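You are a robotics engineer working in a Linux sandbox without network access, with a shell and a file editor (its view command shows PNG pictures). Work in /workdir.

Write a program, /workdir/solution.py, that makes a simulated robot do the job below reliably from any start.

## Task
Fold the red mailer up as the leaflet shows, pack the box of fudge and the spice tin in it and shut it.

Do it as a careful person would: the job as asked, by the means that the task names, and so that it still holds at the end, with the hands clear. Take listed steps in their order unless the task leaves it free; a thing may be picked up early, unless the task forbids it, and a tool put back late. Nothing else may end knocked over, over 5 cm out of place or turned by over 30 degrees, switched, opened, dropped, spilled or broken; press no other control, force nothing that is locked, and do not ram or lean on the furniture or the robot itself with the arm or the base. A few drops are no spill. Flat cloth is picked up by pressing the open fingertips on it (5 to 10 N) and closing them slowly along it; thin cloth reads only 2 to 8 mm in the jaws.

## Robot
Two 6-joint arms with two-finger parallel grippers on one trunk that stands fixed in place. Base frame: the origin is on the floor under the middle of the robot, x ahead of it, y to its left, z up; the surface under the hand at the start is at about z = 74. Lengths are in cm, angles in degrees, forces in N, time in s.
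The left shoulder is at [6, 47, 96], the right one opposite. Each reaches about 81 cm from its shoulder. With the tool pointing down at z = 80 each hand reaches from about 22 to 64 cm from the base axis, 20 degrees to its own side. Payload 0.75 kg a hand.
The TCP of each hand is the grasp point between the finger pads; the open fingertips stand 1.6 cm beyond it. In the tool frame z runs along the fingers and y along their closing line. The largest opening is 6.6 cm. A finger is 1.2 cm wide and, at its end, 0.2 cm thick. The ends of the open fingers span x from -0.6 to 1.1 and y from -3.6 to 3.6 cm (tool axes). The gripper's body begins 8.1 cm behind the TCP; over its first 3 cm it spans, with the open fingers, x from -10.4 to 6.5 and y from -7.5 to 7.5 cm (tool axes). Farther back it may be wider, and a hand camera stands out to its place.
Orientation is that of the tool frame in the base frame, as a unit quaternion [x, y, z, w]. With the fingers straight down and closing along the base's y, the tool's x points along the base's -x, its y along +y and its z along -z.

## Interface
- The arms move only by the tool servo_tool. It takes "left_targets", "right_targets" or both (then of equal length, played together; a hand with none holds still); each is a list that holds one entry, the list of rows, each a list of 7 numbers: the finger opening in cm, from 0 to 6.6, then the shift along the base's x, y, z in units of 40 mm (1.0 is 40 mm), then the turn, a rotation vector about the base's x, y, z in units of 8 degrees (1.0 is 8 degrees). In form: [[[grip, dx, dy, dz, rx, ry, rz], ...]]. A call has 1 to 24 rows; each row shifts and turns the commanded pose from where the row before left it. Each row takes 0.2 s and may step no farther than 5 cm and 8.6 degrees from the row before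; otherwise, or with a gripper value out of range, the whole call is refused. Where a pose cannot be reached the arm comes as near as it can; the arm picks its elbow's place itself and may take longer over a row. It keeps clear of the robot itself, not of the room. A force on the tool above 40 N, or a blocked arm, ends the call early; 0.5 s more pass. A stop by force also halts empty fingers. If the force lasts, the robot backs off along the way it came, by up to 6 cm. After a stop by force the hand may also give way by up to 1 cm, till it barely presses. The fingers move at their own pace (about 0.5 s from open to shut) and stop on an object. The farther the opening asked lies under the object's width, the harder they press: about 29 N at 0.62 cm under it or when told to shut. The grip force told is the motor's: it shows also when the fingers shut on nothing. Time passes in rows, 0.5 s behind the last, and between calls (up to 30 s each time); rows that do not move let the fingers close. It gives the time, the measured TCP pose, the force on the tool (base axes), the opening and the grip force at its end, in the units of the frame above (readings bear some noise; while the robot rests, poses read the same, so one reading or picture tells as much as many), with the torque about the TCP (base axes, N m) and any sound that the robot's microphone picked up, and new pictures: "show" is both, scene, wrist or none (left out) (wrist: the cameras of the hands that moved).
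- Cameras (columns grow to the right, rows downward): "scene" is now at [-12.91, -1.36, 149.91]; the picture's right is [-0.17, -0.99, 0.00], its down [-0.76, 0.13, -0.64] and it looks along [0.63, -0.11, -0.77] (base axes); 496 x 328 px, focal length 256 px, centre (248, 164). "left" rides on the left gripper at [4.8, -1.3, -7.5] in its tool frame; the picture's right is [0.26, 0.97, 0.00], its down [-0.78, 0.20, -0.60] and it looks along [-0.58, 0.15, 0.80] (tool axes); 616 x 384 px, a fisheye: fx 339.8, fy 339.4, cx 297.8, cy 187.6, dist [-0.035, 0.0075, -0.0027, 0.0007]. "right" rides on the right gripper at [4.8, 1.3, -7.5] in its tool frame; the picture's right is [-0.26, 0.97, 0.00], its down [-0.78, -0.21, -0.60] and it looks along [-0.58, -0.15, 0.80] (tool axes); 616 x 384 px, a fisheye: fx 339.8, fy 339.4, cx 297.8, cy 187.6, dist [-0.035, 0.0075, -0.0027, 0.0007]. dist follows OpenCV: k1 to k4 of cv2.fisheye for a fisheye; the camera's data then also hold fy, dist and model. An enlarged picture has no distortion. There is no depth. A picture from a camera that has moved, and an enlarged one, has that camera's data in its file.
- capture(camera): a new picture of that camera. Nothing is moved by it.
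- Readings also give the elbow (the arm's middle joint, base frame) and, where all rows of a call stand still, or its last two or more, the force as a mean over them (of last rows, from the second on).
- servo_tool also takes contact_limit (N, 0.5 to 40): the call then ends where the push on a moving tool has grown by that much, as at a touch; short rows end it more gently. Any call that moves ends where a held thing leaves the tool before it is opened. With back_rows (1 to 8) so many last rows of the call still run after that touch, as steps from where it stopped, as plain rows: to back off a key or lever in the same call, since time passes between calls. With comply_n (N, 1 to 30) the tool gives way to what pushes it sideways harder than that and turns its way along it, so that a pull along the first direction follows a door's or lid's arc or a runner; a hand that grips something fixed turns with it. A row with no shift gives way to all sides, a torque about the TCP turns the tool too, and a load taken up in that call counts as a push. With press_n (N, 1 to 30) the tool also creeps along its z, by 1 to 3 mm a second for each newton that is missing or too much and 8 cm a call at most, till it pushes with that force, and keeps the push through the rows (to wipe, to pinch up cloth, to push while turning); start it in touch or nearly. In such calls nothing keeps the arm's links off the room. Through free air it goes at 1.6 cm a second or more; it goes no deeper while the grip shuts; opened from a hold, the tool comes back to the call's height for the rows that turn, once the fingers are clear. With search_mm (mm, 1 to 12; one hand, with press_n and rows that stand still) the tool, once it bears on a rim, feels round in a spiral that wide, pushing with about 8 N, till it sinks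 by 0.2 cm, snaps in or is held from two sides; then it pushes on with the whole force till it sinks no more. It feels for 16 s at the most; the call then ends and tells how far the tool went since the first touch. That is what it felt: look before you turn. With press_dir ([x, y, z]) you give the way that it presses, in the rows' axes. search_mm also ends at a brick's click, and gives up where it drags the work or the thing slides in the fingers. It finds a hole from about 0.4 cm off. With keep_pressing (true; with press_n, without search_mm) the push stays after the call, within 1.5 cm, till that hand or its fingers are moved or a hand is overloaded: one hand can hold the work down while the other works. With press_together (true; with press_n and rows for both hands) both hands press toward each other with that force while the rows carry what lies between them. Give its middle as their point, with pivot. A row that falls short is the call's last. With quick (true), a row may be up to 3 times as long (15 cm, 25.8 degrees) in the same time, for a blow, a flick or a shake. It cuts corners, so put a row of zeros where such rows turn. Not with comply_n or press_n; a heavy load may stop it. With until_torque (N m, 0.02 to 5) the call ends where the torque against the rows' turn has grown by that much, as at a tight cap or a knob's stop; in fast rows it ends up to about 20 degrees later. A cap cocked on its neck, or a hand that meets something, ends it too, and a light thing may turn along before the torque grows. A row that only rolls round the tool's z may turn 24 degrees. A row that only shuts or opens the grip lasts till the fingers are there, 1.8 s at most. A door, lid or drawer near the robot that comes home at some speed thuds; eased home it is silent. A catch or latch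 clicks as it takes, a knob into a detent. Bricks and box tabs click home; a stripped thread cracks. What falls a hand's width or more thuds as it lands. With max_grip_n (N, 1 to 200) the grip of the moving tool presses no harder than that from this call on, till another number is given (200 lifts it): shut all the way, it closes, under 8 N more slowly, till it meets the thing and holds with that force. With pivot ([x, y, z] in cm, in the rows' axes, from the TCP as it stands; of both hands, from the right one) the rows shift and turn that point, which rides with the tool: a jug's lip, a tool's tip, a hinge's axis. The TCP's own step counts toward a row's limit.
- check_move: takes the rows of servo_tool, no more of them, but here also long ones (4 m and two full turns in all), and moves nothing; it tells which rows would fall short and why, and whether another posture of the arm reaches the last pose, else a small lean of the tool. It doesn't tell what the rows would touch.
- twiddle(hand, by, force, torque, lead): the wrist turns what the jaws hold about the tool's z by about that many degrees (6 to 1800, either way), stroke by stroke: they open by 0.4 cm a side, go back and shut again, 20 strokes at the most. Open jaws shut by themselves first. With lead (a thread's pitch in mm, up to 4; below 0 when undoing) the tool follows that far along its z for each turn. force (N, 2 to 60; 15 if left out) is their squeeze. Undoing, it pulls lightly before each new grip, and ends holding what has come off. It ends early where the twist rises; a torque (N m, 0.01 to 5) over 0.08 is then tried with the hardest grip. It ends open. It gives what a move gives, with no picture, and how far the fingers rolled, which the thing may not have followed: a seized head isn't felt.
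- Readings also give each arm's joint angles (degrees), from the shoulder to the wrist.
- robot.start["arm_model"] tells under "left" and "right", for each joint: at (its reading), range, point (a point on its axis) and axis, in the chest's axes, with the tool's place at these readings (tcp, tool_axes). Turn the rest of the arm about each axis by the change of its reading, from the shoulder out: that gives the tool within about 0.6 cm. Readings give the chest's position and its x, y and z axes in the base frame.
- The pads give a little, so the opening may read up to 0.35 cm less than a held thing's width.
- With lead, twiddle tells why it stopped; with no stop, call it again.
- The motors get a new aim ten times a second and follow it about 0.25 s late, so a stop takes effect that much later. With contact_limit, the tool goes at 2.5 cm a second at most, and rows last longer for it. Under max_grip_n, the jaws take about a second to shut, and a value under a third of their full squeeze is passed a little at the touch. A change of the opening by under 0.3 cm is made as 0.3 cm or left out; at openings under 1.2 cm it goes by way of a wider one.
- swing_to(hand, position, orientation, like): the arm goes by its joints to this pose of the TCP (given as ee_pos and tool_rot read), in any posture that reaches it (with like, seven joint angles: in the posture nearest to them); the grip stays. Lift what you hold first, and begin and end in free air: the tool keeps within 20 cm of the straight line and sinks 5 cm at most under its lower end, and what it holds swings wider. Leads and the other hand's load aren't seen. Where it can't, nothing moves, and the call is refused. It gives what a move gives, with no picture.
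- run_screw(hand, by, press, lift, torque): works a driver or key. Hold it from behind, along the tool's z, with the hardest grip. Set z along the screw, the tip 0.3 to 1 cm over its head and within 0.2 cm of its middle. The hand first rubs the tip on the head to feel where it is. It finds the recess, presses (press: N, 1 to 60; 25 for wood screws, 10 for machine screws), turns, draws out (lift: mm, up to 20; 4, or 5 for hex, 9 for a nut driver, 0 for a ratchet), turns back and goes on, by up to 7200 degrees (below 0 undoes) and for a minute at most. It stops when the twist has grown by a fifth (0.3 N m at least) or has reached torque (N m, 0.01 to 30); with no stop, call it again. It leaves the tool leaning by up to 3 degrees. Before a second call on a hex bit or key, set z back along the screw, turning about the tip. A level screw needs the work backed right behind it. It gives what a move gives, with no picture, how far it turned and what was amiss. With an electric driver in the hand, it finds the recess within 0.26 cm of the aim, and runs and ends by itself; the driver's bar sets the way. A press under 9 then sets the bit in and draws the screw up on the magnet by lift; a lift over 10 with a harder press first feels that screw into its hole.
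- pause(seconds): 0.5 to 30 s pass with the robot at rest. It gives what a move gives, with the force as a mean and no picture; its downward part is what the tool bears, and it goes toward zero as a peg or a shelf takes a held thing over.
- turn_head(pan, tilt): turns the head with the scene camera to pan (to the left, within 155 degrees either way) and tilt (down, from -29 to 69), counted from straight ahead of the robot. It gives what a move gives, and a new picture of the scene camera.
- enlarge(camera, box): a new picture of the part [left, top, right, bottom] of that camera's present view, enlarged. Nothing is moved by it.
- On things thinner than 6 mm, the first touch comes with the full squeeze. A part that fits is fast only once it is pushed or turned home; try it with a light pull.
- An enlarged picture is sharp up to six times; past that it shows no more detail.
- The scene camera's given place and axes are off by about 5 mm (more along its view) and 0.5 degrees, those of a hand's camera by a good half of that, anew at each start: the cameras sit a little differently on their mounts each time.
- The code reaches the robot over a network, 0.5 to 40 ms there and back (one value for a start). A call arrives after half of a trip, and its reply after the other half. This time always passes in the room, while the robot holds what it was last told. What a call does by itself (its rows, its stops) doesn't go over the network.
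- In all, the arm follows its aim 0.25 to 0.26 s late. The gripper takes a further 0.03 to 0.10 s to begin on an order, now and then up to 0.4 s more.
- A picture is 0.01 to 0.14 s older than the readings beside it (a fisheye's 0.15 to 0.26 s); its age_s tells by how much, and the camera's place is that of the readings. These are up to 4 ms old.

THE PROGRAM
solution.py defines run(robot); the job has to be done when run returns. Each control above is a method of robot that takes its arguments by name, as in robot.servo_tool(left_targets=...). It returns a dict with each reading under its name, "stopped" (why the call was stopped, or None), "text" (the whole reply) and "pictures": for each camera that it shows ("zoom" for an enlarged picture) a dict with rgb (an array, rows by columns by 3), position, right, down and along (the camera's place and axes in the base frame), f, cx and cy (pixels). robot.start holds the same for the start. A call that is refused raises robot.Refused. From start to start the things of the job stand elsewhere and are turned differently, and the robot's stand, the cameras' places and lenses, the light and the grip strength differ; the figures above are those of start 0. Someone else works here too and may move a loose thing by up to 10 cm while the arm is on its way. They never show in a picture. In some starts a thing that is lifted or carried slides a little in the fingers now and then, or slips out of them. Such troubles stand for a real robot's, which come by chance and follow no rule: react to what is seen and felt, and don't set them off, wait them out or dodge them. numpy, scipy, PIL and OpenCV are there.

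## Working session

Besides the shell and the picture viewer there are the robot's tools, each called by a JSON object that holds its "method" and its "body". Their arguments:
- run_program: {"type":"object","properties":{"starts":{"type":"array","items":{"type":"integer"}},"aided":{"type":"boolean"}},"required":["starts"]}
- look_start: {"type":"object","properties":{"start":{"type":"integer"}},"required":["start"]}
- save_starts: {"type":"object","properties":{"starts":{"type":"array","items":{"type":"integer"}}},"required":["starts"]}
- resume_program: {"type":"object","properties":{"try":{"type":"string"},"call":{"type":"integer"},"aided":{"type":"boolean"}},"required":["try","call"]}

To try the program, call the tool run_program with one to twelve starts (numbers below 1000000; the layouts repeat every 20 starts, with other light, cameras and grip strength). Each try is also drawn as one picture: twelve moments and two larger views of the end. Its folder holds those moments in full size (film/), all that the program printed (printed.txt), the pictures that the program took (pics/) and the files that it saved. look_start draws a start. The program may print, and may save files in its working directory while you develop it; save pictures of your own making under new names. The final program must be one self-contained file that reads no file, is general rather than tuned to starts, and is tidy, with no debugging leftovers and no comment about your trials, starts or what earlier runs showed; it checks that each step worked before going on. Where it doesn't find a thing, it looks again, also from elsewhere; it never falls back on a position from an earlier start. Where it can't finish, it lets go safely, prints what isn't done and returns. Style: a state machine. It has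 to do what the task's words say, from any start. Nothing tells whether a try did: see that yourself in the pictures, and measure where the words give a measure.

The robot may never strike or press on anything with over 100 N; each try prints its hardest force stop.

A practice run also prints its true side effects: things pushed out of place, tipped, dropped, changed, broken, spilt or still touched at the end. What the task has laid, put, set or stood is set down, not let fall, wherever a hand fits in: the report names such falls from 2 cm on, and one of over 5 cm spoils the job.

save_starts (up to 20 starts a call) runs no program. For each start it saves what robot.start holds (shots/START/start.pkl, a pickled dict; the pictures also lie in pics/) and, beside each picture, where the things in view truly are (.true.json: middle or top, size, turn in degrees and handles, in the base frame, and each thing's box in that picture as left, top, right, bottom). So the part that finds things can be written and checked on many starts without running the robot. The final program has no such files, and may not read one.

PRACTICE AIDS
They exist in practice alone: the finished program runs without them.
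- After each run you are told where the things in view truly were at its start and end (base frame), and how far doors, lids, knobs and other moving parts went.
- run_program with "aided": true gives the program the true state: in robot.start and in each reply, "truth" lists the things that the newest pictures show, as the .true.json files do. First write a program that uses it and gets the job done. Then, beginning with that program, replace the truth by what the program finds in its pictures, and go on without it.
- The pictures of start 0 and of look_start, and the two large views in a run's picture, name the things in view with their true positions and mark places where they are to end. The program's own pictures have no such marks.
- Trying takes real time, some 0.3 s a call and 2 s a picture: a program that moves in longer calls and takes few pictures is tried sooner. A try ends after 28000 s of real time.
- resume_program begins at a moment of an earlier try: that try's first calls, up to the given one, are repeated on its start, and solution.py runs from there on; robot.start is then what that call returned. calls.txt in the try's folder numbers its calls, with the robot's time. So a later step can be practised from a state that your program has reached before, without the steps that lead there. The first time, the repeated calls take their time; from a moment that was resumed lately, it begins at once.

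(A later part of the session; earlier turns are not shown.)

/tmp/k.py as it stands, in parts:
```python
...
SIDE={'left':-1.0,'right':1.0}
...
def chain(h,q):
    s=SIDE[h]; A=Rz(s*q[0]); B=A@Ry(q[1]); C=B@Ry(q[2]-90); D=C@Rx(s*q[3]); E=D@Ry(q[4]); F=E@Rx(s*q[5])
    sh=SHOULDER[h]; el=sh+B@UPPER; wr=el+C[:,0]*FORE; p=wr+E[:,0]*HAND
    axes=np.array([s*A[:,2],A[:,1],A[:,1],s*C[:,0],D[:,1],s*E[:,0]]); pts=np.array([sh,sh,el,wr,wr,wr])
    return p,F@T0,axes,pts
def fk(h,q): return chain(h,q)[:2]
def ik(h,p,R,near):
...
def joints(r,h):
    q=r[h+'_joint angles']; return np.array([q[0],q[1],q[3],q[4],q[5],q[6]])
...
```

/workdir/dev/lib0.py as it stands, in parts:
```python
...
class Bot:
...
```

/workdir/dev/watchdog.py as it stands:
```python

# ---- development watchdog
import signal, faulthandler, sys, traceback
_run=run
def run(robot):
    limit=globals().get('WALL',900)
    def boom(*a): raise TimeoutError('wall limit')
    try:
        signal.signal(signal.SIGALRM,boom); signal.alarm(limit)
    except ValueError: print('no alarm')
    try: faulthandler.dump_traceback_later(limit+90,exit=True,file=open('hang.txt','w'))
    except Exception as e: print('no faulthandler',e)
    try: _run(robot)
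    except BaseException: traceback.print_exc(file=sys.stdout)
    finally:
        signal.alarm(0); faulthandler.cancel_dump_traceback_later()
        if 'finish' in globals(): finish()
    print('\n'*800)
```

View /workdir/pics/m.png

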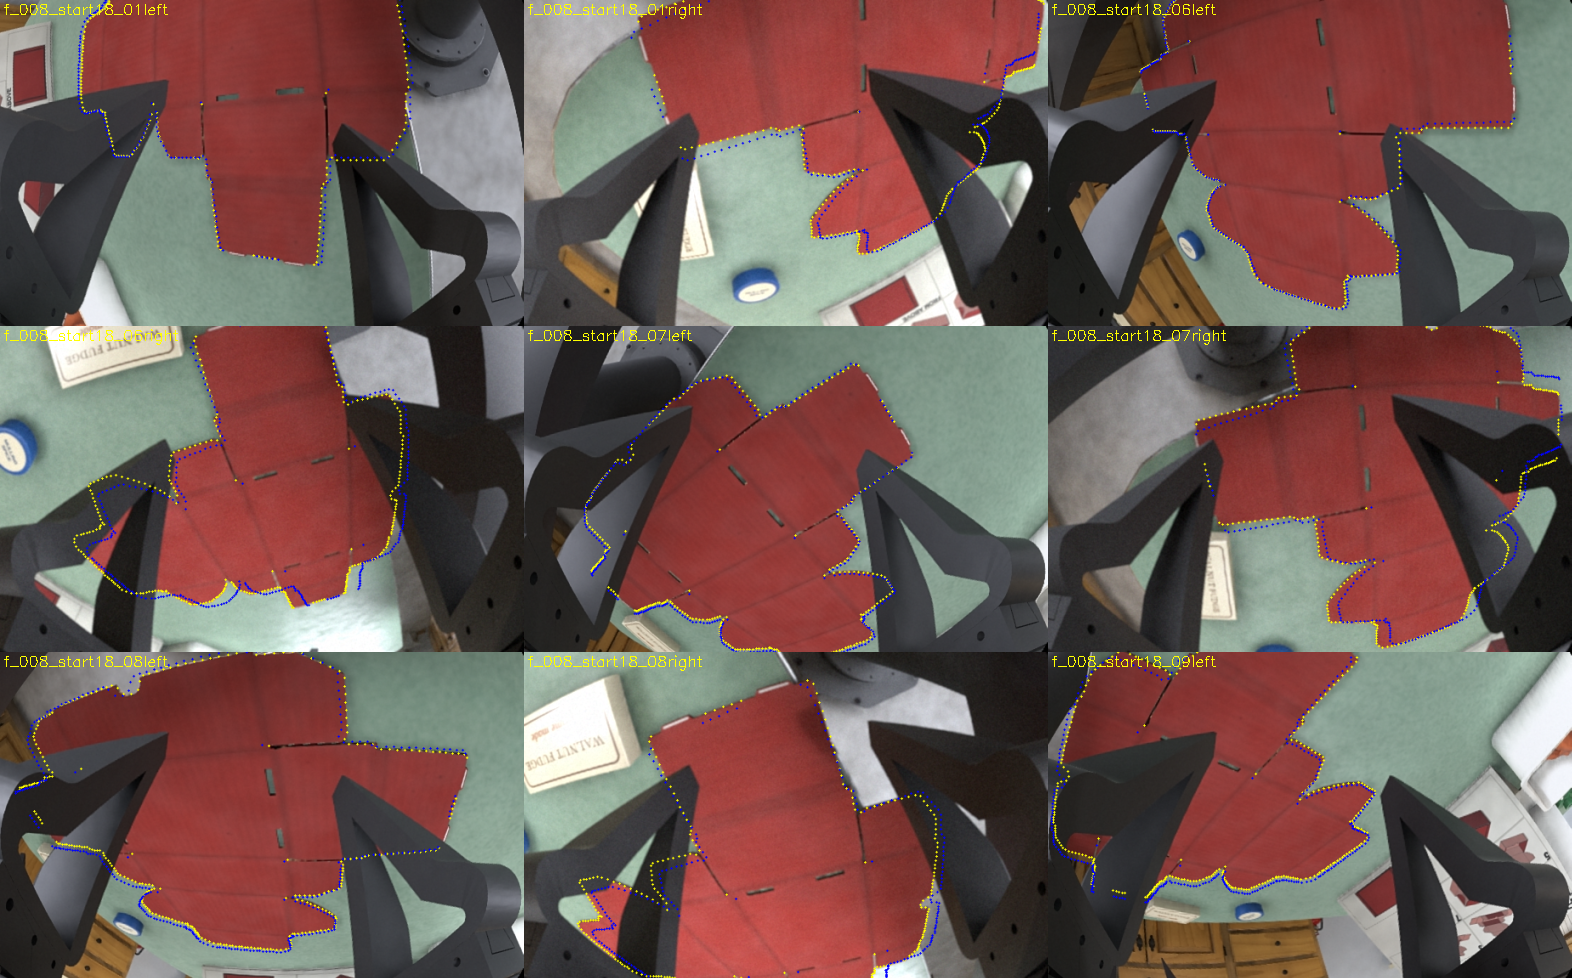

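```bash
cd /workdir/dev; cat > cal2.py <<'EOF'
from scipy.optimize import least_squares
F=pickle.load(open('/tmp/fits.pkl','rb'))
def grav(h,q):
    p,R,ax,pts=chain(h,q)
    # rough masses: upper arm, forearm, hand
    ms=[(0.93,(pts[1]+pts[2])/2*1.0+0.2*(pts[2]-pts[1]),2),(0.93,(pts[2]+pts[3])/2,4),(0.12,pts[3]+0.2*(p-pts[3]),5),(0.8,p+R@[-1.5,0,-9],6)]
    t=np.zeros(6)
    for m,c,k in ms:
        for j in range(k): t[j]+=ax[j]@np.cross((c-pts[j])/100,[0,0,-9.81*m])
    return t
for run in ('008_start18','008_start5'):
  for h in SIDE:
    D=[f for f in F if f['run']==run and f['h']==h]
    for d in D:
        d['qq']=ik(h,d['p'],d['R'],d['q']); d['g']=grav(h,d['qq'])
        d['W']=np.linalg.cholesky(np.linalg.inv(d['cov']*0.6**2+np.diag([0.015**2]*3+[0.05**2]*3))).T
    for useg in (0,1):
        def res(x,raw=False):
            out=[]
            for d in D:
                p,R=fk(h,d['qq']+x[:6]+useg*x[12:18]*d['g'])
                Rm=Rot.from_rotvec(np.radians(x[9:12])).as_matrix()
                cp=p+R@(d['R'].T@(d['cam']['position']-d['p'])+x[6:9]); dR=R@Rm@d['R'].T
                e=np.r_[cp-d['cam']['position'],np.degrees(Rot.from_matrix(dR).as_rotvec())]
                cc=d['cam']['position']-[32,12,74]
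                e+=np.r_[x[18]-np.radians(x[20])*cc[1],x[19]+np.radians(x[20])*cc[0],0,0,0,x[20]]
                e-=d['x']
                out.append(e if raw else d['W']@e)
            if raw: return np.array(out)
            return np.r_[np.concatenate(out),x[:6]/3,x[6:9]/0.3,x[9:12]/0.4,x[12:18]/1,x[18:20]/0.04,x[20]/0.3]
        s=least_squares(res,np.zeros(21),loss='soft_l1')
        print(run,h,useg,'off',s.x[:6],'mount',s.x[6:12],'comp',s.x[12:18],'m',s.x[18:],'rms',np.sqrt((res(s.x,True)**2).mean(0)))
print('friction')
for run in ('008_start18','008_start5'):
    log=pickle.load(open(f'/workdir/runs/{run}/cal.pkl','rb'))
    for h in SIDE:
        prev=None; A=[]
        for l in log:
            qm=joints(l['r'],h); qm=ik(h,np.array(l['r'][h+'_ee_pos']),Rot.from_quat(l['r'][h+'_tool_rot']).as_matrix(),qm); qc=ik(h,*l['cmd'][h],qm)
            if prev is not None: A.append((qc-prev,qm-qc,grav(h,qm),l['kind']))
            prev=qc
        if run=='008_start18':
            for a in A[:14]: print(h,a[3],'dq',a[0].round(1),'err',a[1])
        for j in range(6):
            X=np.array([[1,-np.sign(a[0][j]),a[2][j]] for a in A if abs(a[0][j])>4]); y=np.array([a[1][j] for a in A if abs(a[0][j])>4])
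            c=np.linalg.lstsq(X,y,rcond=None)[0]; print(run,h,j,len(y),c,np.std(y-X@c).round(2))
EOF
cat lib0.py kin.py model.py cal2.py > /tmp/k.py; timeout 600 python3 /tmp/k.py
```

```text
008_start18 left 0 off [ 0.81 -0.03 -0.24 -0.25 -0.57  0.85] mount [ 0.12  0.02 -0.28  0.49  0.32 -0.01] comp [ 0. -0. -0. -0. -0. -0.] m [-0.08  0.25  0.9 ] rms [0.05 0.04 0.05 0.18 0.1  0.12]
008_start18 left 1 off [ 0.75 -0.05 -0.46 -0.23 -0.59  0.82] mount [ 0.12  0.04 -0.26  0.52  0.28 -0.01] comp [-0.   -0.01  0.1   0.51 -0.03 -1.14] m [-0.08  0.19  0.86] rms [0.05 0.04 0.05 0.17 0.12 0.12]
008_start18 right 0 off [-0.11  0.24 -0.24  0.29  0.64 -3.76] mount [-0.31 -0.2  -0.31  0.04 -0.07 -0.01] comp [ 0. -0. -0.  0. -0. -0.] m [0.02 0.04 0.2 ] rms [0.04 0.03 0.06 0.1  0.09 0.06]
008_start18 right 1 off [-0.09  0.5  -0.83  0.28  0.61 -3.73] mount [-0.3  -0.19 -0.36  0.04 -0.07 -0.01] comp [ 0.   -0.02  0.15 -0.15 -0.16  0.58] m [0.01 0.03 0.23] rms [0.04 0.03 0.06 0.1  0.08 0.06]
008_start5 left 0 off [-0.29  0.32 -0.49 -0.11  1.71  1.38] mount [-0.05 -0.05 -0.55  0.11  0.04 -0.02] comp [ 0. -0. -0. -0.  0.  0.] m [ 0.3  -0.31 -0.47] rms [0.06 0.06 0.04 0.16 0.17 0.07]
008_start5 left 1 off [-0.31  0.48 -0.37 -0.12  1.77  1.42] mount [-0.05 -0.04 -0.55  0.11  0.04 -0.03] comp [ 0.   -0.01 -0.08 -0.08  0.13  0.27] m [ 0.22 -0.28 -0.53] rms [0.06 0.06 0.04 0.15 0.15 0.08]
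008_start5 right 0 off [-0.64 -0.28  0.49 -0.27  1.13  1.6 ] mount [ 0.02  0.02 -0.01 -0.2   0.33 -0.  ] comp [-0.  0. -0.  0. -0. -0.] m [0.02 0.32 0.19] rms [0.06 0.04 0.07 0.06 0.11 0.09]
008_start5 right 1 off [-0.55  0.15  0.21 -0.32  1.16  1.7 ] mount [ 0.02  0.01 -0.04 -0.22  0.33 -0.01] comp [ 0.   -0.03  0.02 -0.1   0.01  0.17] m [0.02 0.22 0.18] rms [0.06 0.03 0.06 0.07 0.1  0.08]
friction
left pic dq [ -5.9   2.   23.1  75.2 -35.  -21.5] err [ 0.39 -2.19  0.17 -2.43 -0.79  3.3 ]
left small dq [ 1.   3.1  1.1  9.3 -1.3 -9.4] err [ 0.06 -2.3   0.22 -2.32 -0.47  2.95]
left small dq [ 0.4  0.5 -1.8 -2.6 -0.   3.2] err [-0.09 -2.27  0.95 -2.01 -0.53  2.61]
left small dq [-2.5 -2.4  0.6 -5.   1.7  3.3] err [ 0.64 -0.7   0.25 -2.11 -1.05  3.04]
left small dq [ 1.   1.  -0.1  2.4 -0.7 -1.7] err [ 0.19 -1.75  0.45 -2.08 -0.58  2.92]
left pic dq [ -6.8  25.7 -48.7 -50.3  50.5 -41.9] err [-0.66 -0.78  0.82  0.88  0.61  0.17]
left pic dq [ 13.  -19.5  19.4 -28.8  -9.7   1. ] err [-0.92  0.76 -0.4   1.24  1.4  -1.38]
left pic dq [  9.8  -1.   17.8  12.  -33.9  28.9] err [-0.9  -0.74  0.25  1.49  1.38 -2.13]
left pic dq [-10.8  -7.8   0.3 -24.6  -7.1 -29.3] err [-0.56 -0.21 -0.54  3.46  2.86 -4.09]
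left small dq [-2.3 -0.5 -1.2  2.6  1.4 -4.6] err [-0.6   0.18 -0.03  2.76  1.97 -3.4 ]
left small dq [-0.6 -0.5 -0.6  0.8  0.9 -1.3] err [-0.44  0.51 -0.3   2.67  2.2  -3.23]
left small dq [-2.6 -0.9 -0.3  2.4  0.9 -4.6] err [-0.43  0.38 -0.15  2.48  2.07 -2.91]
left small dq [ 0.2  0.3 -0.8 -0.   0.6  0.2] err [-0.57  0.12 -0.04  2.35  2.18 -2.95]
left pic dq [  0.7  44.3 -55.4  14.9  54.5  13.8] err [-0.25 -0.75  0.81  0.6   0.4  -0.49]
008_start18 left 0 12 [-0.5   0.18  0.  ] 0.4
008_start18 left 1 11 [-2.56  0.97  0.32] 0.24
008_start18 left 2 13 [ 1.43  0.52 -0.27] 0.25
008_start18 left 3 18 [1.2  0.38 4.36] 1.59
008_start18 left 4 15 [ 0.71 -0.03  2.76] 0.59
008_start18 left 5 18 [-1.88  0.19 55.39] 0.95
right pic dq [  5.3   3.7  13.4   4.1 -33.   12.3] err [-0.2  -0.89 -0.06 -0.57  0.29  0.02]
right small dq [ 0.2  1.1  1.7  0.2 -2.8 -0.1] err [-0.11 -1.09 -0.01 -0.5   0.48  0.09]
right small dq [-1.1 -0.5  0.2  0.5  0.4 -1.4] err [ 0.17 -0.51  0.18 -0.68  0.04  0.69]
right small dq [ 0.7  0.6 -2.9 -0.5  2.2  1.2] err [-0.15 -1.05  1.09 -0.39 -0.14  0.03]
right small dq [-0.3 -0.2  1.2  0.2 -1.  -0.4] err [ 0.1  -0.88  0.18 -0.58  0.31  0.55]
right pic dq [ -6.4  -2.6 -11.7   2.1  24.8 -89. ] err [-0.3   1.58 -0.06  1.17  1.32 -0.58]
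right pic dq [  4.    7.5 -10.6  14.2   6.3  81.8] err [-0.15 -0.92  1.31 -0.42 -0.39  0.14]
right pic dq [  4.2  -1.5  15.3 -20.8 -11.6 -68.8] err [-0.53  1.27 -0.52  1.46  1.38 -0.83]
right pic dq [ -5.5   0.7 -12.8   0.7  12.5 -27. ] err [-0.42  0.41  0.31  1.32  0.69 -0.73]
right small dq [-0.3  1.8 -4.6 -0.   2.8 -0.2] err [-0.38 -0.16  0.15  1.3   0.84 -0.69]
right small dq [-0.1  0.3 -1.5 -0.   1.1 -0.1] err [-0.35 -0.3   0.42  1.2   0.84 -0.61]
right small dq [ 0.3  2.4 -5.4 -0.   3.   0.3] err [-0.65 -0.15  0.01  1.27  0.97 -0.86]
right small dq [-0.4 -0.2 -0.1 -0.   0.3 -0.4] err [-0.33  0.16 -0.13  1.2   1.05 -0.51]
right pic dq [-4.7  5.7 -6.1 11.6 -7.5 14.5] err [-0.4  -0.18  0.42  1.2   1.16 -0.92]
008_start18 right 0 12 [-0.26 -0.01  0.  ] 0.21
008_start18 right 1 10 [ 2.7   1.23 -0.24] 0.41
008_start18 right 2 21 [ 3.77  0.25 -0.8 ] 1.21
008_start18 right 3 12 [0.69 0.11 0.69] 0.9
008_start18 right 4 14 [-0.04  0.27  2.13] 0.74
008_start18 right 5 15 [-0.31 -0.31 10.56] 0.64
008_start5 left 0 12 [-0.49  0.29  0.  ] 0.27
008_start5 left 1 11 [-0.42  0.96  0.05] 0.33
008_start5 left 2 14 [-2.5   0.55  0.76] 0.52
008_start5 left 3 14 [ 0.94  0.75 -1.51] 0.55
008_start5 left 4 14 [ 1.    0.42 -0.17] 0.78
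008_start5 left 5 15 [-1.13 -0.07 23.22] 0.75
008_start5 right 0 16 [-0.34  0.2   0.  ] 0.17
008_start5 right 1 12 [-2.75  1.29  0.32] 0.63
008_start5 right 2 13 [ 5.28  0.68 -1.15] 1.13
008_start5 right 3 14 [1.11 0.5  0.15] 0.49
008_start5 right 4 12 [ 0.84  0.62 -2.5 ] 0.88
008_start5 right 5 13 [-1.18  0.6   8.78] 0.63
```

```bash
cd /workdir/dev; cat > cal3.py <<'EOF'
for run in ('008_start18',):
    log=pickle.load(open(f'/workdir/runs/{run}/cal.pkl','rb'))
    for h in SIDE:
        prev=None
        for l in log[:26]:
            p=np.array(l['r'][h+'_ee_pos']); R=Rot.from_quat(l['r'][h+'_tool_rot']).as_matrix(); pc,Rc=l['cmd'][h]
            qm=ik(h,p,R,joints(l['r'],h)); qc=ik(h,pc,Rc,qm)
            if prev is not None: print(h[0],l['kind'][0],'d',(pc-prev[0]).round(1),'e',p-pc,'er',np.degrees(Rot.from_matrix(R@Rc.T).as_rotvec()).round(1),'dq',(qc-prev[1]).round(1),'eq',(qm-qc).round(1))
            prev=pc,qc
EOF
cat lib0.py kin.py model.py cal3.py > /tmp/k.py; timeout 600 python3 /tmp/k.py
```

```text
l p d [-1.  -5.6 -5.8] e [0.07 0.1  0.85] er [ 0.2 -1.   0.7] dq [ -5.9   2.   23.1  75.2 -35.  -21.5] eq [ 0.4 -2.2  0.2 -2.4 -0.8  3.3]
l s d [-0.3 -0.3 -1.6] e [0.1  0.12 0.93] er [-0.1 -0.9  0.6] dq [ 1.   3.1  1.1  9.3 -1.3 -9.4] eq [ 0.1 -2.3  0.2 -2.3 -0.5  2.9]
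l s d [ 0.7 -0.5  0.3] e [-0.26  0.42  0.63] er [ 0.2 -0.5  0.8] dq [ 0.4  0.5 -1.8 -2.6 -0.   3.2] eq [-0.1 -2.3  1.  -2.  -0.5  2.6]
l s d [-0.   1.1  0.8] e [-0.2   0.15 -0.  ] er [0.9 0.2 0.6] dq [-2.5 -2.4  0.6 -5.   1.7  3.3] eq [ 0.6 -0.7  0.2 -2.1 -1.1  3. ]
l s d [-0.  -0.4 -0.4] e [-0.13  0.21  0.53] er [ 0.3 -0.3  0.7] dq [ 1.   1.  -0.1  2.4 -0.7 -1.7] eq [ 0.2 -1.7  0.4 -2.1 -0.6  2.9]
l p d [8.5 0.3 1.9] e [-0.3   0.26  0.44] er [-0.6  0.9  1. ] dq [ -6.8  25.7 -48.7 -50.3  50.5 -41.9] eq [-0.7 -0.8  0.8  0.9  0.6  0.2]
l p d [-6.9  4.6  1.9] e [-0.22  0.25 -0.17] er [-0.2  2.2  0.2] dq [ 13.  -19.5  19.4 -28.8  -9.7   1. ] eq [-0.9  0.8 -0.4  1.2  1.4 -1.4]
l p d [-4.6 -6.  -6.4] e [-0.23  0.35  0.29] er [-0.3  1.  -0.3] dq [  9.8  -1.   17.8  12.  -33.9  28.9] eq [-0.9 -0.7  0.2  1.5  1.4 -2.1]
l p d [8.9 6.4 5. ] e [-0.56  0.27 -0.02] er [ 0.6  2.5 -0.5] dq [-10.8  -7.8   0.3 -24.6  -7.1 -29.3] eq [-0.6 -0.2 -0.5  3.5  2.9 -4.1]
l s d [0.8 0.8 0.7] e [-0.61  0.32 -0.39] er [ 0.5  2.4 -0.5] dq [-2.3 -0.5 -1.2  2.6  1.4 -4.6] eq [-0.6  0.2 -0.   2.8  2.  -3.4]
l s d [0.2 0.2 0.5] e [-0.6   0.2  -0.48] er [ 0.6  2.6 -0.6] dq [-0.6 -0.5 -0.6  0.8  0.9 -1.3] eq [-0.4  0.5 -0.3  2.7  2.2 -3.2]
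l s d [0.5 1.2 0.5] e [-0.63  0.16 -0.45] er [ 0.3  2.5 -0.6] dq [-2.6 -0.9 -0.3  2.4  0.9 -4.6] eq [-0.4  0.4 -0.2  2.5  2.1 -2.9]
l s d [ 0.3 -0.2  0.2] e [-0.67  0.29 -0.37] er [ 0.4  2.4 -0.6] dq [ 0.2  0.3 -0.8 -0.   0.6  0.2] eq [-0.6  0.1 -0.   2.4  2.2 -2.9]
l p d [ 5.8 -7.6 -6.7] e [-0.36  0.15  0.37] er [-0.5  0.7  0. ] dq [  0.7  44.3 -55.4  14.9  54.5  13.8] eq [-0.2 -0.8  0.8  0.6  0.4 -0.5]
l p d [-9.6  1.8  2.6] e [-0.41  0.39 -0.26] er [-0.1  1.7 -0.1] dq [  8.1 -28.6  40.2  -7.1 -29.8  40.1] eq [-0.8  0.2  0.4  1.2  0.8 -1.5]
l p d [ 4.8  1.5 -3.7] e [-0.63  0.38  0.5 ] er [-0.4  0.8 -0.4] dq [ -1.7   7.9  -3.2 -10.6  -7.5  14. ] eq [-0.4 -1.5  1.2  1.2  0.6 -1.7]
l p d [-0.6  0.9  1.3] e [-0.57  0.28 -0.36] er [-0.1  1.8 -0.4] dq [ -3.7  -9.2  13.2   6.6 -18.7 -24.4] eq [-0.6  0.2  0.3  2.5  1.  -3. ]
l s d [-0.3  0.3  0.7] e [-0.44  0.26 -0.22] er [-0.3  1.3 -0.6] dq [-0.3 -1.7  0.6  0.3  1.1 -0.5] eq [-0.7 -0.1  0.4  2.3  0.6 -3. ]
l s d [ 0.5  0.6 -0.3] e [-0.64  0.34  0.12] er [-0.3  1.3 -0.6] dq [-1.3  0.8 -0.3  0.7 -0.5 -1.9] eq [-0.6 -0.9  0.7  2.2  1.1 -2.9]
l s d [-1.  -1.1  1.1] e [-0.42  0.31 -0.2 ] er [-0.4  1.3 -0.3] dq [ 2.6 -2.2  0.3 -1.3  2.   3.6] eq [-0.8 -0.1  0.5  2.5  0.6 -3. ]
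l s d [ 0.9 -0.4  0.8] e [-0.91  0.51 -0.46] er [-0.2  1.7 -0.3] dq [-0.1  0.3 -2.5  0.3  2.3 -0.4] eq [-0.7 -0.4  1.4  2.2  0.4 -2.5]
l p d [-5.1 -4.5  2.2] e [-0.62  0.35  0.54] er [-0.6  0.2 -0.1] dq [ -1.3   4.7 -11.3  25.2  28.7  -9.9] eq [-0.4 -1.7  1.4  0.6  0.5 -0.7]
l p d [ 7.1  3.6 -3.2] e [-0.4   0.39  0.29] er [-0.1  1.8 -0. ] dq [  7.7   1.3   5.9 -47.6 -24.7 -30.2] eq [-0.8 -0.8 -0.1  3.2  1.5 -3.6]
l p d [-8.3 -2.6  3.7] e [-0.48  0.35 -0.25] er [ 0.3  0.8 -0.2] dq [-7.9  1.1 -9.5 45.4 34.6 65.1] eq [-0.2 -0.1  0.9 -0.   0.1 -0.3]
l p d [ 9.1 -0.8 -3.6] e [-0.65  0.52  0.32] er [-0.6  1.3  0.4] dq [  5.1  12.6 -16.  -22.3  -4.2 -44. ] eq [-0.7 -1.2  1.4  1.2  0.6 -0.9]
r p d [-3.   5.5 -8.5] e [ 0.32 -0.03  0.77] er [ 0.4 -0.7  0.1] dq [  5.3   3.7  13.4   4.1 -33.   12.3] eq [-0.2 -0.9 -0.1 -0.6  0.3  0. ]
r s d [-0.3 -0.3 -1.6] e [ 0.22 -0.    0.89] er [ 0.4 -0.6  0.1] dq [ 0.2  1.1  1.7  0.2 -2.8 -0.1] eq [-0.1 -1.1 -0.  -0.5  0.5  0.1]
r s d [ 0.7 -0.5  0.3] e [-0.01 -0.01  0.33] er [ 0.1 -0.4 -0.1] dq [-1.1 -0.5  0.2  0.5  0.4 -1.4] eq [ 0.2 -0.5  0.2 -0.7  0.   0.7]
r s d [-0.   1.1  0.8] e [-0.01 -0.46  0.35] er [-0.1 -0.3  0. ] dq [ 0.7  0.6 -2.9 -0.5  2.2  1.2] eq [-0.1 -1.1  1.1 -0.4 -0.1  0. ]
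r s d [-0.  -0.4 -0.4] e [ 0.02 -0.04  0.63] er [ 0.2 -0.4 -0.1] dq [-0.3 -0.2  1.2  0.2 -1.  -0.4] eq [ 0.1 -0.9  0.2 -0.6  0.3  0.6]
r p d [ 3.2 -3.2  6.9] e [-0.46 -0.4  -1.29] er [-1.6  2.5 -0. ] dq [ -6.4  -2.6 -11.7   2.1  24.8 -89. ] eq [-0.3  1.6 -0.1  1.2  1.3 -0.6]
r p d [-5.5  6.5 -0.2] e [ 0.02 -0.49  0.11] er [-0.3 -0.3 -0.3] dq [  4.    7.5 -10.6  14.2   6.3  81.8] eq [-0.1 -0.9  1.3 -0.4 -0.4  0.1]
r p d [ 0.2 -5.8 -7.1] e [-0.22 -0.41 -0.79] er [-1.3  2.1 -0.5] dq [  4.2  -1.5  15.3 -20.8 -11.6 -68.8] eq [-0.5  1.3 -0.5  1.5  1.4 -0.8]
r p d [5.2 0.3 5.4] e [-0.31 -0.35 -0.49] er [-0.5  1.8 -0.1] dq [ -5.5   0.7 -12.8   0.7  12.5 -27. ] eq [-0.4  0.4  0.3  1.3  0.7 -0.7]
r s d [0.8 0.8 0.7] e [-0.27 -0.23  0.08] er [ 0.   1.5 -0.1] dq [-0.3  1.8 -4.6 -0.   2.8 -0.2] eq [-0.4 -0.2  0.2  1.3  0.8 -0.7]
r s d [0.2 0.2 0.5] e [-0.33 -0.33  0.07] er [-0.2  1.5 -0.1] dq [-0.1  0.3 -1.5 -0.   1.1 -0.1] eq [-0.4 -0.3  0.4  1.2  0.8 -0.6]
r s d [0.5 1.2 0.5] e [-0.04 -0.35  0.15] er [ 0.   1.5 -0.1] dq [ 0.3  2.4 -5.4 -0.   3.   0.3] eq [-0.7 -0.2  0.   1.3  1.  -0.9]
r s d [ 0.3 -0.2  0.2] e [-0.27 -0.2  -0.06] er [-0.2  1.6 -0.1] dq [-0.4 -0.2 -0.1 -0.   0.3 -0.4] eq [-0.3  0.2 -0.1  1.2  1.  -0.5]
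r p d [ 3.4  3.6 -1.6] e [-0.33 -0.39 -0.01] er [-0.2  1.6  0.5] dq [-4.7  5.7 -6.1 11.6 -7.5 14.5] eq [-0.4 -0.2  0.4  1.2  1.2 -0.9]
r p d [-3.6 -2.8 -2.9] e [-0.29 -0.42 -1.27] er [-0.9 -0.1 -0.1] dq [  4.7  -2.5   9.2 -10.    0.1  94.1] eq [ 0.2  0.4  1.8 -0.6 -1.5  0.5]
r p d [ 9.6  0.9 -1.9] e [-0.41 -0.26 -0.63] er [-0.2  1.4  0.5] dq [ -8.7  -2.2  13.7   9.6 -39.9 -86.5] eq [-0.3  0.3  0.5  2.   0.6 -2. ]
r p d [-3.9  3.6  5.8] e [-0.08 -0.29 -0.12] er [-0.8 -0.5 -0.5] dq [  3.1   2.8 -19.8   2.1  28.9  93.1] eq [ 0.2 -0.5  0.9 -1.2 -0.3  1. ]
r s d [-0.3  0.3  0.7] e [-0.15 -0.38 -0.56] er [-1.  -0.2 -0.6] dq [ 0.5 -0.2 -1.1 -0.3  1.1  0.9] eq [ 0.2 -0.3  1.4 -1.  -0.7  0.9]
r s d [ 0.5  0.6 -0.3] e [-0.17 -0.28 -0.15] er [-0.7 -0.5 -0.6] dq [-0.1  2.1 -3.2 -0.1  1.1  0.2] eq [ 0.3 -0.7  1.4 -1.1 -0.7  1.1]
r s d [-1.  -1.1  1.1] e [-0.1  -0.33 -2.06] er [-2.   0.6 -0.6] dq [ 0.2 -4.1  5.4  0.1 -1.3 -0.2] eq [ 0.2  1.7  0.5 -1.1 -0.4  1. ]
r s d [ 0.9 -0.4  0.8] e [-0.55 -0.4  -2.49] er [-2.5  0.9 -0.5] dq [-1.   0.2 -1.9  0.1  1.9 -0.6] eq [ 0.5  1.4  1.8 -1.2 -1.   1.2]
r p d [-2.5 -5.8 -2.8] e [-0.52 -0.17  0.15] er [-0.   0.1 -0.8] dq [ -3.7   9.8 -12.9   3.5  31.  -34.8] eq [ 0.2 -1.7  2.9  0.2 -1.4  0.6]
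r p d [ 7.2 -2.  -4.7] e [-0.47 -0.15 -0.06] er [-0.3  0.9 -0.9] dq [-12.5  11.3  -7.6  17.5  -2.3 -53.5] eq [ 0.  -1.3  2.8  0.4 -1.   0.3]
r p d [-3.   4.2  1.9] e [-0.42 -0.55 -1.83] er [-2.2  1.  -0.7] dq [  3.8  -9.5  16.3   6.6 -15.5  83.4] eq [ 0.1  0.8  1.7 -0.9 -1.   0.6]
r p d [-0.9 -0.5 -0.6] e [-0.36 -0.47 -1.87] er [-1.1  2.1 -0.5] dq [  9.2   3.  -12.7 -29.6  10.  -77. ] eq [-0.3  1.6  0.8  0.8 -0.1  0. ]
```

```bash
cd /workdir/dev; cat > e7.py <<'EOF'
import os
WALL=600
log=[]
def finish(): pickle.dump(log,open('sys.pkl','wb'))
def run(robot):
    b=Bot(robot); num=int(os.getcwd().split('start')[-1]); print(os.getcwd())
    rng=np.random.default_rng(num)
    qc={h:ik(h,*b.cmd[h],joints(b.last,h)) for h in SIDE}
    def rec(kind,traj):
        log.append(dict(kind=kind,traj=traj,r={k:v for k,v in b.last.items() if k not in('pictures','truth')}))
    rec('start',{h:[qc[h]] for h in SIDE})
    def jmove(tg,n,kind):
        a={}; traj={}
        for h in SIDE:
            rows=[]; traj[h]=[]
            for f in (np.arange(n)+1)/n:
                q=qc[h]+(tg[h]-qc[h])*f; p,R=fk(h,q); rows+=b.rows(h,p,R,6.6,1); b.cmd[h]=(p,R); traj[h].append(q)
            a[h+'_targets']=[rows]; qc[h]=tg[h].copy()
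        b.last=robot.servo_tool(**a); rec(kind,traj)
        if b.last['stopped'] or 'reach' in b.last['text']: print(b.last['text'])
    b.last=robot.pause(seconds=2); rec('pause',{h:[qc[h]] for h in SIDE})
    jmove(dict(qc),1,'zero')
    for base in ([25,10,105,0,65,25],[25,22,85,45,70,-30],[22,0,120,-50,45,50]):
        base=np.array(base,float)
        jmove({h:base for h in SIDE},24,'big')
        if num<20:
            for j in range(6):
                if base[3]!=0 and j<3: continue
                for d in (3,1,-1,-1,-1,-3,1,1):
                    e=np.zeros(6); e[j]=d; jmove({h:qc[h]+e for h in SIDE},2,f'j{j}')
        else:
            for k in range(14):
                jmove({h:base+rng.uniform(-1,1,6)*[5,5,6,10,10,15] for h in SIDE},7,'rand')
        for t in (1,3):
            b.last=robot.pause(seconds=t); rec('pause',{h:[qc[h]] for h in SIDE})
EOF
cat lib0.py kin.py e7.py watchdog.py > ../solution.py
```

```text
(no output)
```

{"method": "run_program", "body": {"starts": [18,38,53]}}

```text
start 18: the program ran to its end; ended at 124 s after 107 calls; force stops 0; side effects: none; picture: runs/009_start18/film.png
truly, at the start (base frame, cm): red mailer middle [34.2, 13.7, 74.1], turned -103.0 degrees; box of fudge middle [38.4, -12.9, 74.9], turned -23.0 degrees; red mailer inside top [34.6, 13.6, 74.3], turned -103.0 degrees; spice tin middle [53.7, -12.4, 74.9], turned 63.0 degrees; red mailer right inner wall middle [29.8, -5.0, 74.1], turned to 0.0 degrees (shut 90.0, open 0.0); red mailer right wall top middle [30.6, -1.6, 74.1], turned to 0.0 degrees (shut 90.0, open 0.0); red mailer right outer wall middle [31.5, 1.9, 74.1], turned to -0.0 degrees (shut 90.0, open 0.0); red mailer right back ear middle [40.0, 1.1, 74.1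], turned to 0.0 degrees (shut 90.0, open 0.0); red mailer right lid wing middle [48.6, -0.1, 74.1], turned to 0.0 degrees (shut 90.0, open 0.0); red mailer right front ear middle [23.5, 5.0, 74.1], turned to -0.0 degrees (shut 90.0, open 0.0); red mailer front wall middle [25.9, 15.6, 74.1], turned to -0.0 degrees (shut 90.0, open 0.0); red mailer back wall middle [42.7, 11.7, 74.1], turned to -0.0 degrees (shut 90.0, open 0.0); red mailer left outer wall middle [37.0, 25.4, 74.1], turned to -0.0 degrees (shut 90.0, open 0.0); red mailer left front ear middle [28.5, 26.2, 74.1], turned to -0.0 degrees (shut 90.0, open 0.0); red mailer lid middle [50.9, 9.7, 74.1], turned to -0.0 degrees (shut 90.0, open 0.0); red mailer left back ear middle [45.0, 22.3, 74.1], turned to 0.0 degrees (shut 90.0, open 0.0)
truly, at the end (base frame, cm): red mailer middle [34.2, 13.7, 74.1], turned -103.0 degrees; box of fudge middle [38.4, -12.9, 74.9], turned -23.0 degrees; red mailer inside top [34.6, 13.6, 74.3], turned -103.0 degrees; spice tin middle [53.7, -12.4, 74.9], turned 63.0 degrees; red mailer left inner wall middle [38.7, 32.3, 74.1], turned to 0.0 degrees (shut 90.0, open 0.0); red mailer left wall top middle [37.9, 28.9, 74.1], turned to 0.0 degrees (shut 90.0, open 0.0); red mailer left outer wall middle [37.0, 25.4, 74.1], turned to -0.0 degrees (shut 90.0, open 0.0); red mailer left back ear middle [45.0, 22.3, 74.1], turned to 0.0 degrees (shut 90.0, open 0.0); red mailer left lid wing middle [53.3, 19.5, 74.1], turned to 0.0 degrees (shut 90.0, open 0.0); red mailer left front ear middle [28.5, 26.2, 74.1], turned to -0.0 degrees (shut 90.0, open 0.0); red mailer back wall middle [42.7, 11.7, 74.1], turned to -0.0 degrees (shut 90.0, open 0.0); orange t-shirt middle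 [79.3, 51.9, 77.6], its own corners (two of the hem, then the upper outer ends) [[71.4, 51.5, 74.5], [78.6, 52.3, 74.5], [84.2, 42.1, 74.5], [73.8, 59.6, 74.5]], the middle of its top edge [87.7, 49.6, 74.9], 20% lying open; enamel basin middle [79.0, 51.0, 78.0], turned -90.0 degrees; red mailer lid middle [50.9, 9.7, 74.1], turned to -0.0 degrees (shut 90.0, open 0.0); red mailer front wall middle [25.9, 15.6, 74.1], turned to -0.0 degrees (shut 90.0, open 0.0); red mailer tuck flap middle [58.8, 7.8, 74.1], turned to -0.0 degrees (shut 90.0, open 0.0)
truly, parts that move: red mailer right inner wall turns from 90 (shut) to 0 (open) degrees: 0 at the start, 0 to 0 on the way, 0 at the end; red mailer right wall top turns from 90 (shut) to 0 (open) degrees: 0 at the start, 0 to 0 on the way, 0 at the end; red mailer right outer wall turns from 90 (shut) to 0 (open) degrees: -0 at the start, -0 to -0 on the way, -0 at the end; red mailer right back ear turns from 90 (shut) to 0 (open) degrees: 0 at the start, 0 to 0 on the way, 0 at the end; red mailer right lid wing turns from 90 (shut) to 0 (open) degrees: 0 at the start, 0 to 0 on the way, 0 at the end; red mailer right front ear turns from 90 (shut) to 0 (open) degrees: -0 at the start, -0 to -0 on the way, -0 at the end; red mailer front wall turns from 90 (shut) to 0 (open) degrees: -0 at the start, -0 to -0 on the way, -0 at the end; red mailer back wall turns from 90 (shut) to 0 (open) degrees: -0 at the start, -0 to -0 on the way, -0 at the end
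/workdir/runs/009_start18

start 38: the program ran to its end; ended at 117 s after 53 calls; force stops 0; side effects: none; picture: runs/009_start38/film.png
truly, at the start (base frame, cm): red mailer middle [34.2, 13.6, 74.1], turned -103.0 degrees; box of fudge middle [38.4, -13.0, 74.9], turned -23.0 degrees; red mailer inside top [34.6, 13.6, 74.3], turned -103.0 degrees; spice tin middle [53.7, -12.4, 74.9], turned 63.0 degrees; red mailer right inner wall middle [29.8, -5.0, 74.1], turned to 0.0 degrees (shut 90.0, open 0.0); red mailer right wall top middle [30.6, -1.6, 74.1], turned to 0.0 degrees (shut 90.0, open 0.0); red mailer right back ear middle [40.0, 1.1, 74.1], turned to 0.0 degrees (shut 90.0, open 0.0); red mailer left outer wall middle [37.0, 25.4, 74.1], turned to -0.0 degrees (shut 90.0, open 0.0); red mailer left back ear middle [45.0, 22.3, 74.1], turned to 0.0 degrees (shut 90.0, open 0.0); red mailer left wall top middle [37.9, 28.9, 74.1], turned to 0.0 degrees (shut 90.0, open 0.0); red mailer right lid wing middle [48.6, -0.1, 74.1], turned to 0.0 degrees (shut 90.0, open 0.0); red mailer right outer wall middle [31.5, 1.9, 74.1], turned to -0.0 degrees (shut 90.0, open 0.0); red mailer left front ear middle [28.5, 26.2, 74.1], turned to -0.0 degrees (shut 90.0, open 0.0); red mailer back wall middle [42.7, 11.6, 74.1], turned to -0.0 degrees (shut 90.0, open 0.0); red mailer front wall middle [25.9, 15.6, 74.1], turned to -0.0 degrees (shut 90.0, open 0.0); red mailer left inner wall middle [38.7, 32.3, 74.1], turned to 0.0 degrees (shut 90.0, open 0.0)
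truly, at the end (base frame, cm): red mailer middle [34.2, 13.6, 74.1], turned -103.0 degrees; box of fudge middle [38.4, -13.0, 74.9], turned -23.0 degrees; red mailer inside top [34.6, 13.6, 74.3], turned -103.0 degrees; spice tin middle [53.7, -12.4, 74.9], turned 63.0 degrees; red mailer left inner wall middle [38.7, 32.3, 74.1], turned to 0.0 degrees (shut 90.0, open 0.0); red mailer left wall top middle [37.9, 28.9, 74.1], turned to 0.0 degrees (shut 90.0, open 0.0); red mailer left outer wall middle [37.0, 25.4, 74.1], turned to -0.0 degrees (shut 90.0, open 0.0); red mailer left back ear middle [45.0, 22.3, 74.1], turned to 0.0 degrees (shut 90.0, open 0.0); red mailer left lid wing middle [53.3, 19.5, 74.1], turned to 0.0 degrees (shut 90.0, open 0.0); red mailer left front ear middle [28.5, 26.2, 74.1], turned to -0.0 degrees (shut 90.0, open 0.0); orange t-shirt middle [79.3, 51.9, 77.6], its own corners (two of the hem, then the upper outer ends) [[71.4, 51.5, 74.5], [78.6, 52.2, 74.5], [84.2, 42.1, 74.5], [73.8, 59.6, 74.5]], the middle of its top edge [87.8, 49.6, 74.9], 20% lying open; enamel basin middle [79.0, 51.0, 78.0], turned -90.0 degrees; red mailer back wall middle [42.7, 11.6, 74.1], turned to -0.0 degrees (shut 90.0, open 0.0); red mailer lid middle [50.9, 9.7, 74.1], turned to -0.0 degrees (shut 90.0, open 0.0); red mailer front wall middle [25.9, 15.6, 74.1], turned to -0.0 degrees (shut 90.0, open 0.0); red mailer tuck flap middle [58.8, 7.8, 74.1], turned to -0.0 degrees (shut 90.0, open 0.0)
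truly, parts that move: red mailer right inner wall turns from 90 (shut) to 0 (open) degrees: 0 at the start, 0 to 0 on the way, 0 at the end; red mailer right wall top turns from 90 (shut) to 0 (open) degrees: 0 at the start, 0 to 0 on the way, 0 at the end; red mailer right back ear turns from 90 (shut) to 0 (open) degrees: 0 at the start, 0 to 0 on the way, 0 at the end; red mailer left outer wall turns from 90 (shut) to 0 (open) degrees: -0 at the start, -0 to -0 on the way, -0 at the end; red mailer left back ear turns from 90 (shut) to 0 (open) degrees: 0 at the start, 0 to 0 on the way, 0 at the end; red mailer left wall top turns from 90 (shut) to 0 (open) degrees: 0 at the start, 0 to 0 on the way, 0 at the end; red mailer right lid wing turns from 90 (shut) to 0 (open) degrees: 0 at the start, 0 to 0 on the way, 0 at the end; red mailer right outer wall turns from 90 (shut) to 0 (open) degrees: -0 at the start, -0 to -0 on the way, -0 at the end
/workdir/runs/009_start38

start 53: the program ran to its end; ended at 116 s after 53 calls; force stops 0; side effects: none; picture: runs/009_start53/film.png
truly, at the start (base frame, cm): red mailer middle [33.2, 8.8, 74.1], turned -50.0 degrees; box of fudge middle [48.3, -19.3, 74.9], turned 10.0 degrees; red mailer inside top [33.5, 9.1, 74.3], turned -50.0 degrees; spice tin middle [59.1, -10.1, 74.9], turned -24.0 degrees; red mailer back wall middle [39.9, 14.4, 74.1], turned to -0.0 degrees (shut 90.0, open 0.0); red mailer right front ear middle [33.5, -5.0, 74.1], turned to -0.0 degrees (shut 90.0, open 0.0); red mailer left outer wall middle [25.5, 18.2, 74.1], turned to -0.0 degrees (shut 90.0, open 0.0); red mailer left back ear middle [32.8, 22.6, 74.1], turned to 0.0 degrees (shut 90.0, open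 0.0); red mailer front wall middle [26.5, 3.4, 74.1], turned to 0.0 degrees (shut 90.0, open 0.0); red mailer right back ear middle [46.7, 5.9, 74.1], turned to 0.0 degrees (shut 90.0, open 0.0); red mailer right outer wall middle [40.9, -0.5, 74.1], turned to -0.0 degrees (shut 90.0, open 0.0); red mailer left wall top middle [23.2, 20.9, 74.1], turned to 0.0 degrees (shut 90.0, open 0.0); red mailer lid middle [46.4, 19.8, 74.1], turned to -0.0 degrees (shut 90.0, open 0.0); red mailer left front ear middle [19.7, 11.8, 74.1], turned to -0.0 degrees (shut 90.0, open 0.0); red mailer right inner wall middle [45.4, -6.0, 74.1], turned to 0.0 degrees (shut 90.0, open 0.0); red mailer right wall top middle [43.2, -3.2, 74.1], turned to 0.0 degrees (shut 90.0, open 0.0)
truly, at the end (base frame, cm): red mailer middle [33.2, 8.8, 74.1], turned -50.0 degrees; box of fudge middle [48.3, -19.3, 74.9], turned 10.0 degrees; red mailer inside top [33.5, 9.1, 74.3], turned -50.0 degrees; spice tin middle [59.1, -10.1, 74.9], turned -24.0 degrees; red mailer tuck flap middle [52.6, 24.9, 74.1], turned to -0.0 degrees (shut 90.0, open 0.0); red mailer left lid wing middle [40.0, 27.5, 74.1], turned to 0.0 degrees (shut 90.0, open 0.0); orange t-shirt middle [74.3, 46.9, 77.6], its own corners (two of the hem, then the upper outer ends) [[66.4, 46.5, 74.5], [73.6, 47.3, 74.5], [79.2, 37.1, 74.5], [68.8, 54.6, 74.5]], the middle of its top edge [82.7, 44.6, 74.9], 20% lying open; red mailer lid middle [46.4, 19.8, 74.1], turned to -0.0 degrees (shut 90.0, open 0.0); enamel basin middle [74.0, 46.0, 78.0], turned -90.0 degrees; red mailer left back ear middle [32.8, 22.6, 74.1], turned to 0.0 degrees (shut 90.0, open 0.0); red mailer back wall middle [39.9, 14.4, 74.1], turned to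 -0.0 degrees (shut 90.0, open 0.0); red mailer right lid wing middle [52.8, 12.0, 74.1], turned to 0.0 degrees (shut 90.0, open 0.0); red mailer left outer wall middle [25.5, 18.2, 74.1], turned to -0.0 degrees (shut 90.0, open 0.0); red mailer left wall top middle [23.2, 20.9, 74.1], turned to 0.0 degrees (shut 90.0, open 0.0); red mailer right back ear middle [46.7, 5.9, 74.1], turned to 0.0 degrees (shut 90.0, open 0.0); red mailer left inner wall middle [20.9, 23.6, 74.1], turned to 0.0 degrees (shut 90.0, open 0.0)
truly, parts that move: red mailer back wall turns from 90 (shut) to 0 (open) degrees: -0 at the start, -0 to -0 on the way, -0 at the end; red mailer right front ear turns from 90 (shut) to 0 (open) degrees: -0 at the start, -0 to -0 on the way, -0 at the end; red mailer left outer wall turns from 90 (shut) to 0 (open) degrees: -0 at the start, -0 to -0 on the way, -0 at the end; red mailer left back ear turns from 90 (shut) to 0 (open) degrees: 0 at the start, 0 to 0 on the way, 0 at the end; red mailer front wall turns from 90 (shut) to 0 (open) degrees: 0 at the start, 0 to 0 on the way, 0 at the end; red mailer right back ear turns from 90 (shut) to 0 (open) degrees: 0 at the start, 0 to 0 on the way, 0 at the end; red mailer right outer wall turns from 90 (shut) to 0 (open) degrees: -0 at the start, -0 to -0 on the way, -0 at the end; red mailer left wall top turns from 90 (shut) to 0 (open) degrees: 0 at the start, 0 to 0 on the way, 0 at the end
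/workdir/runs/009_start53
```

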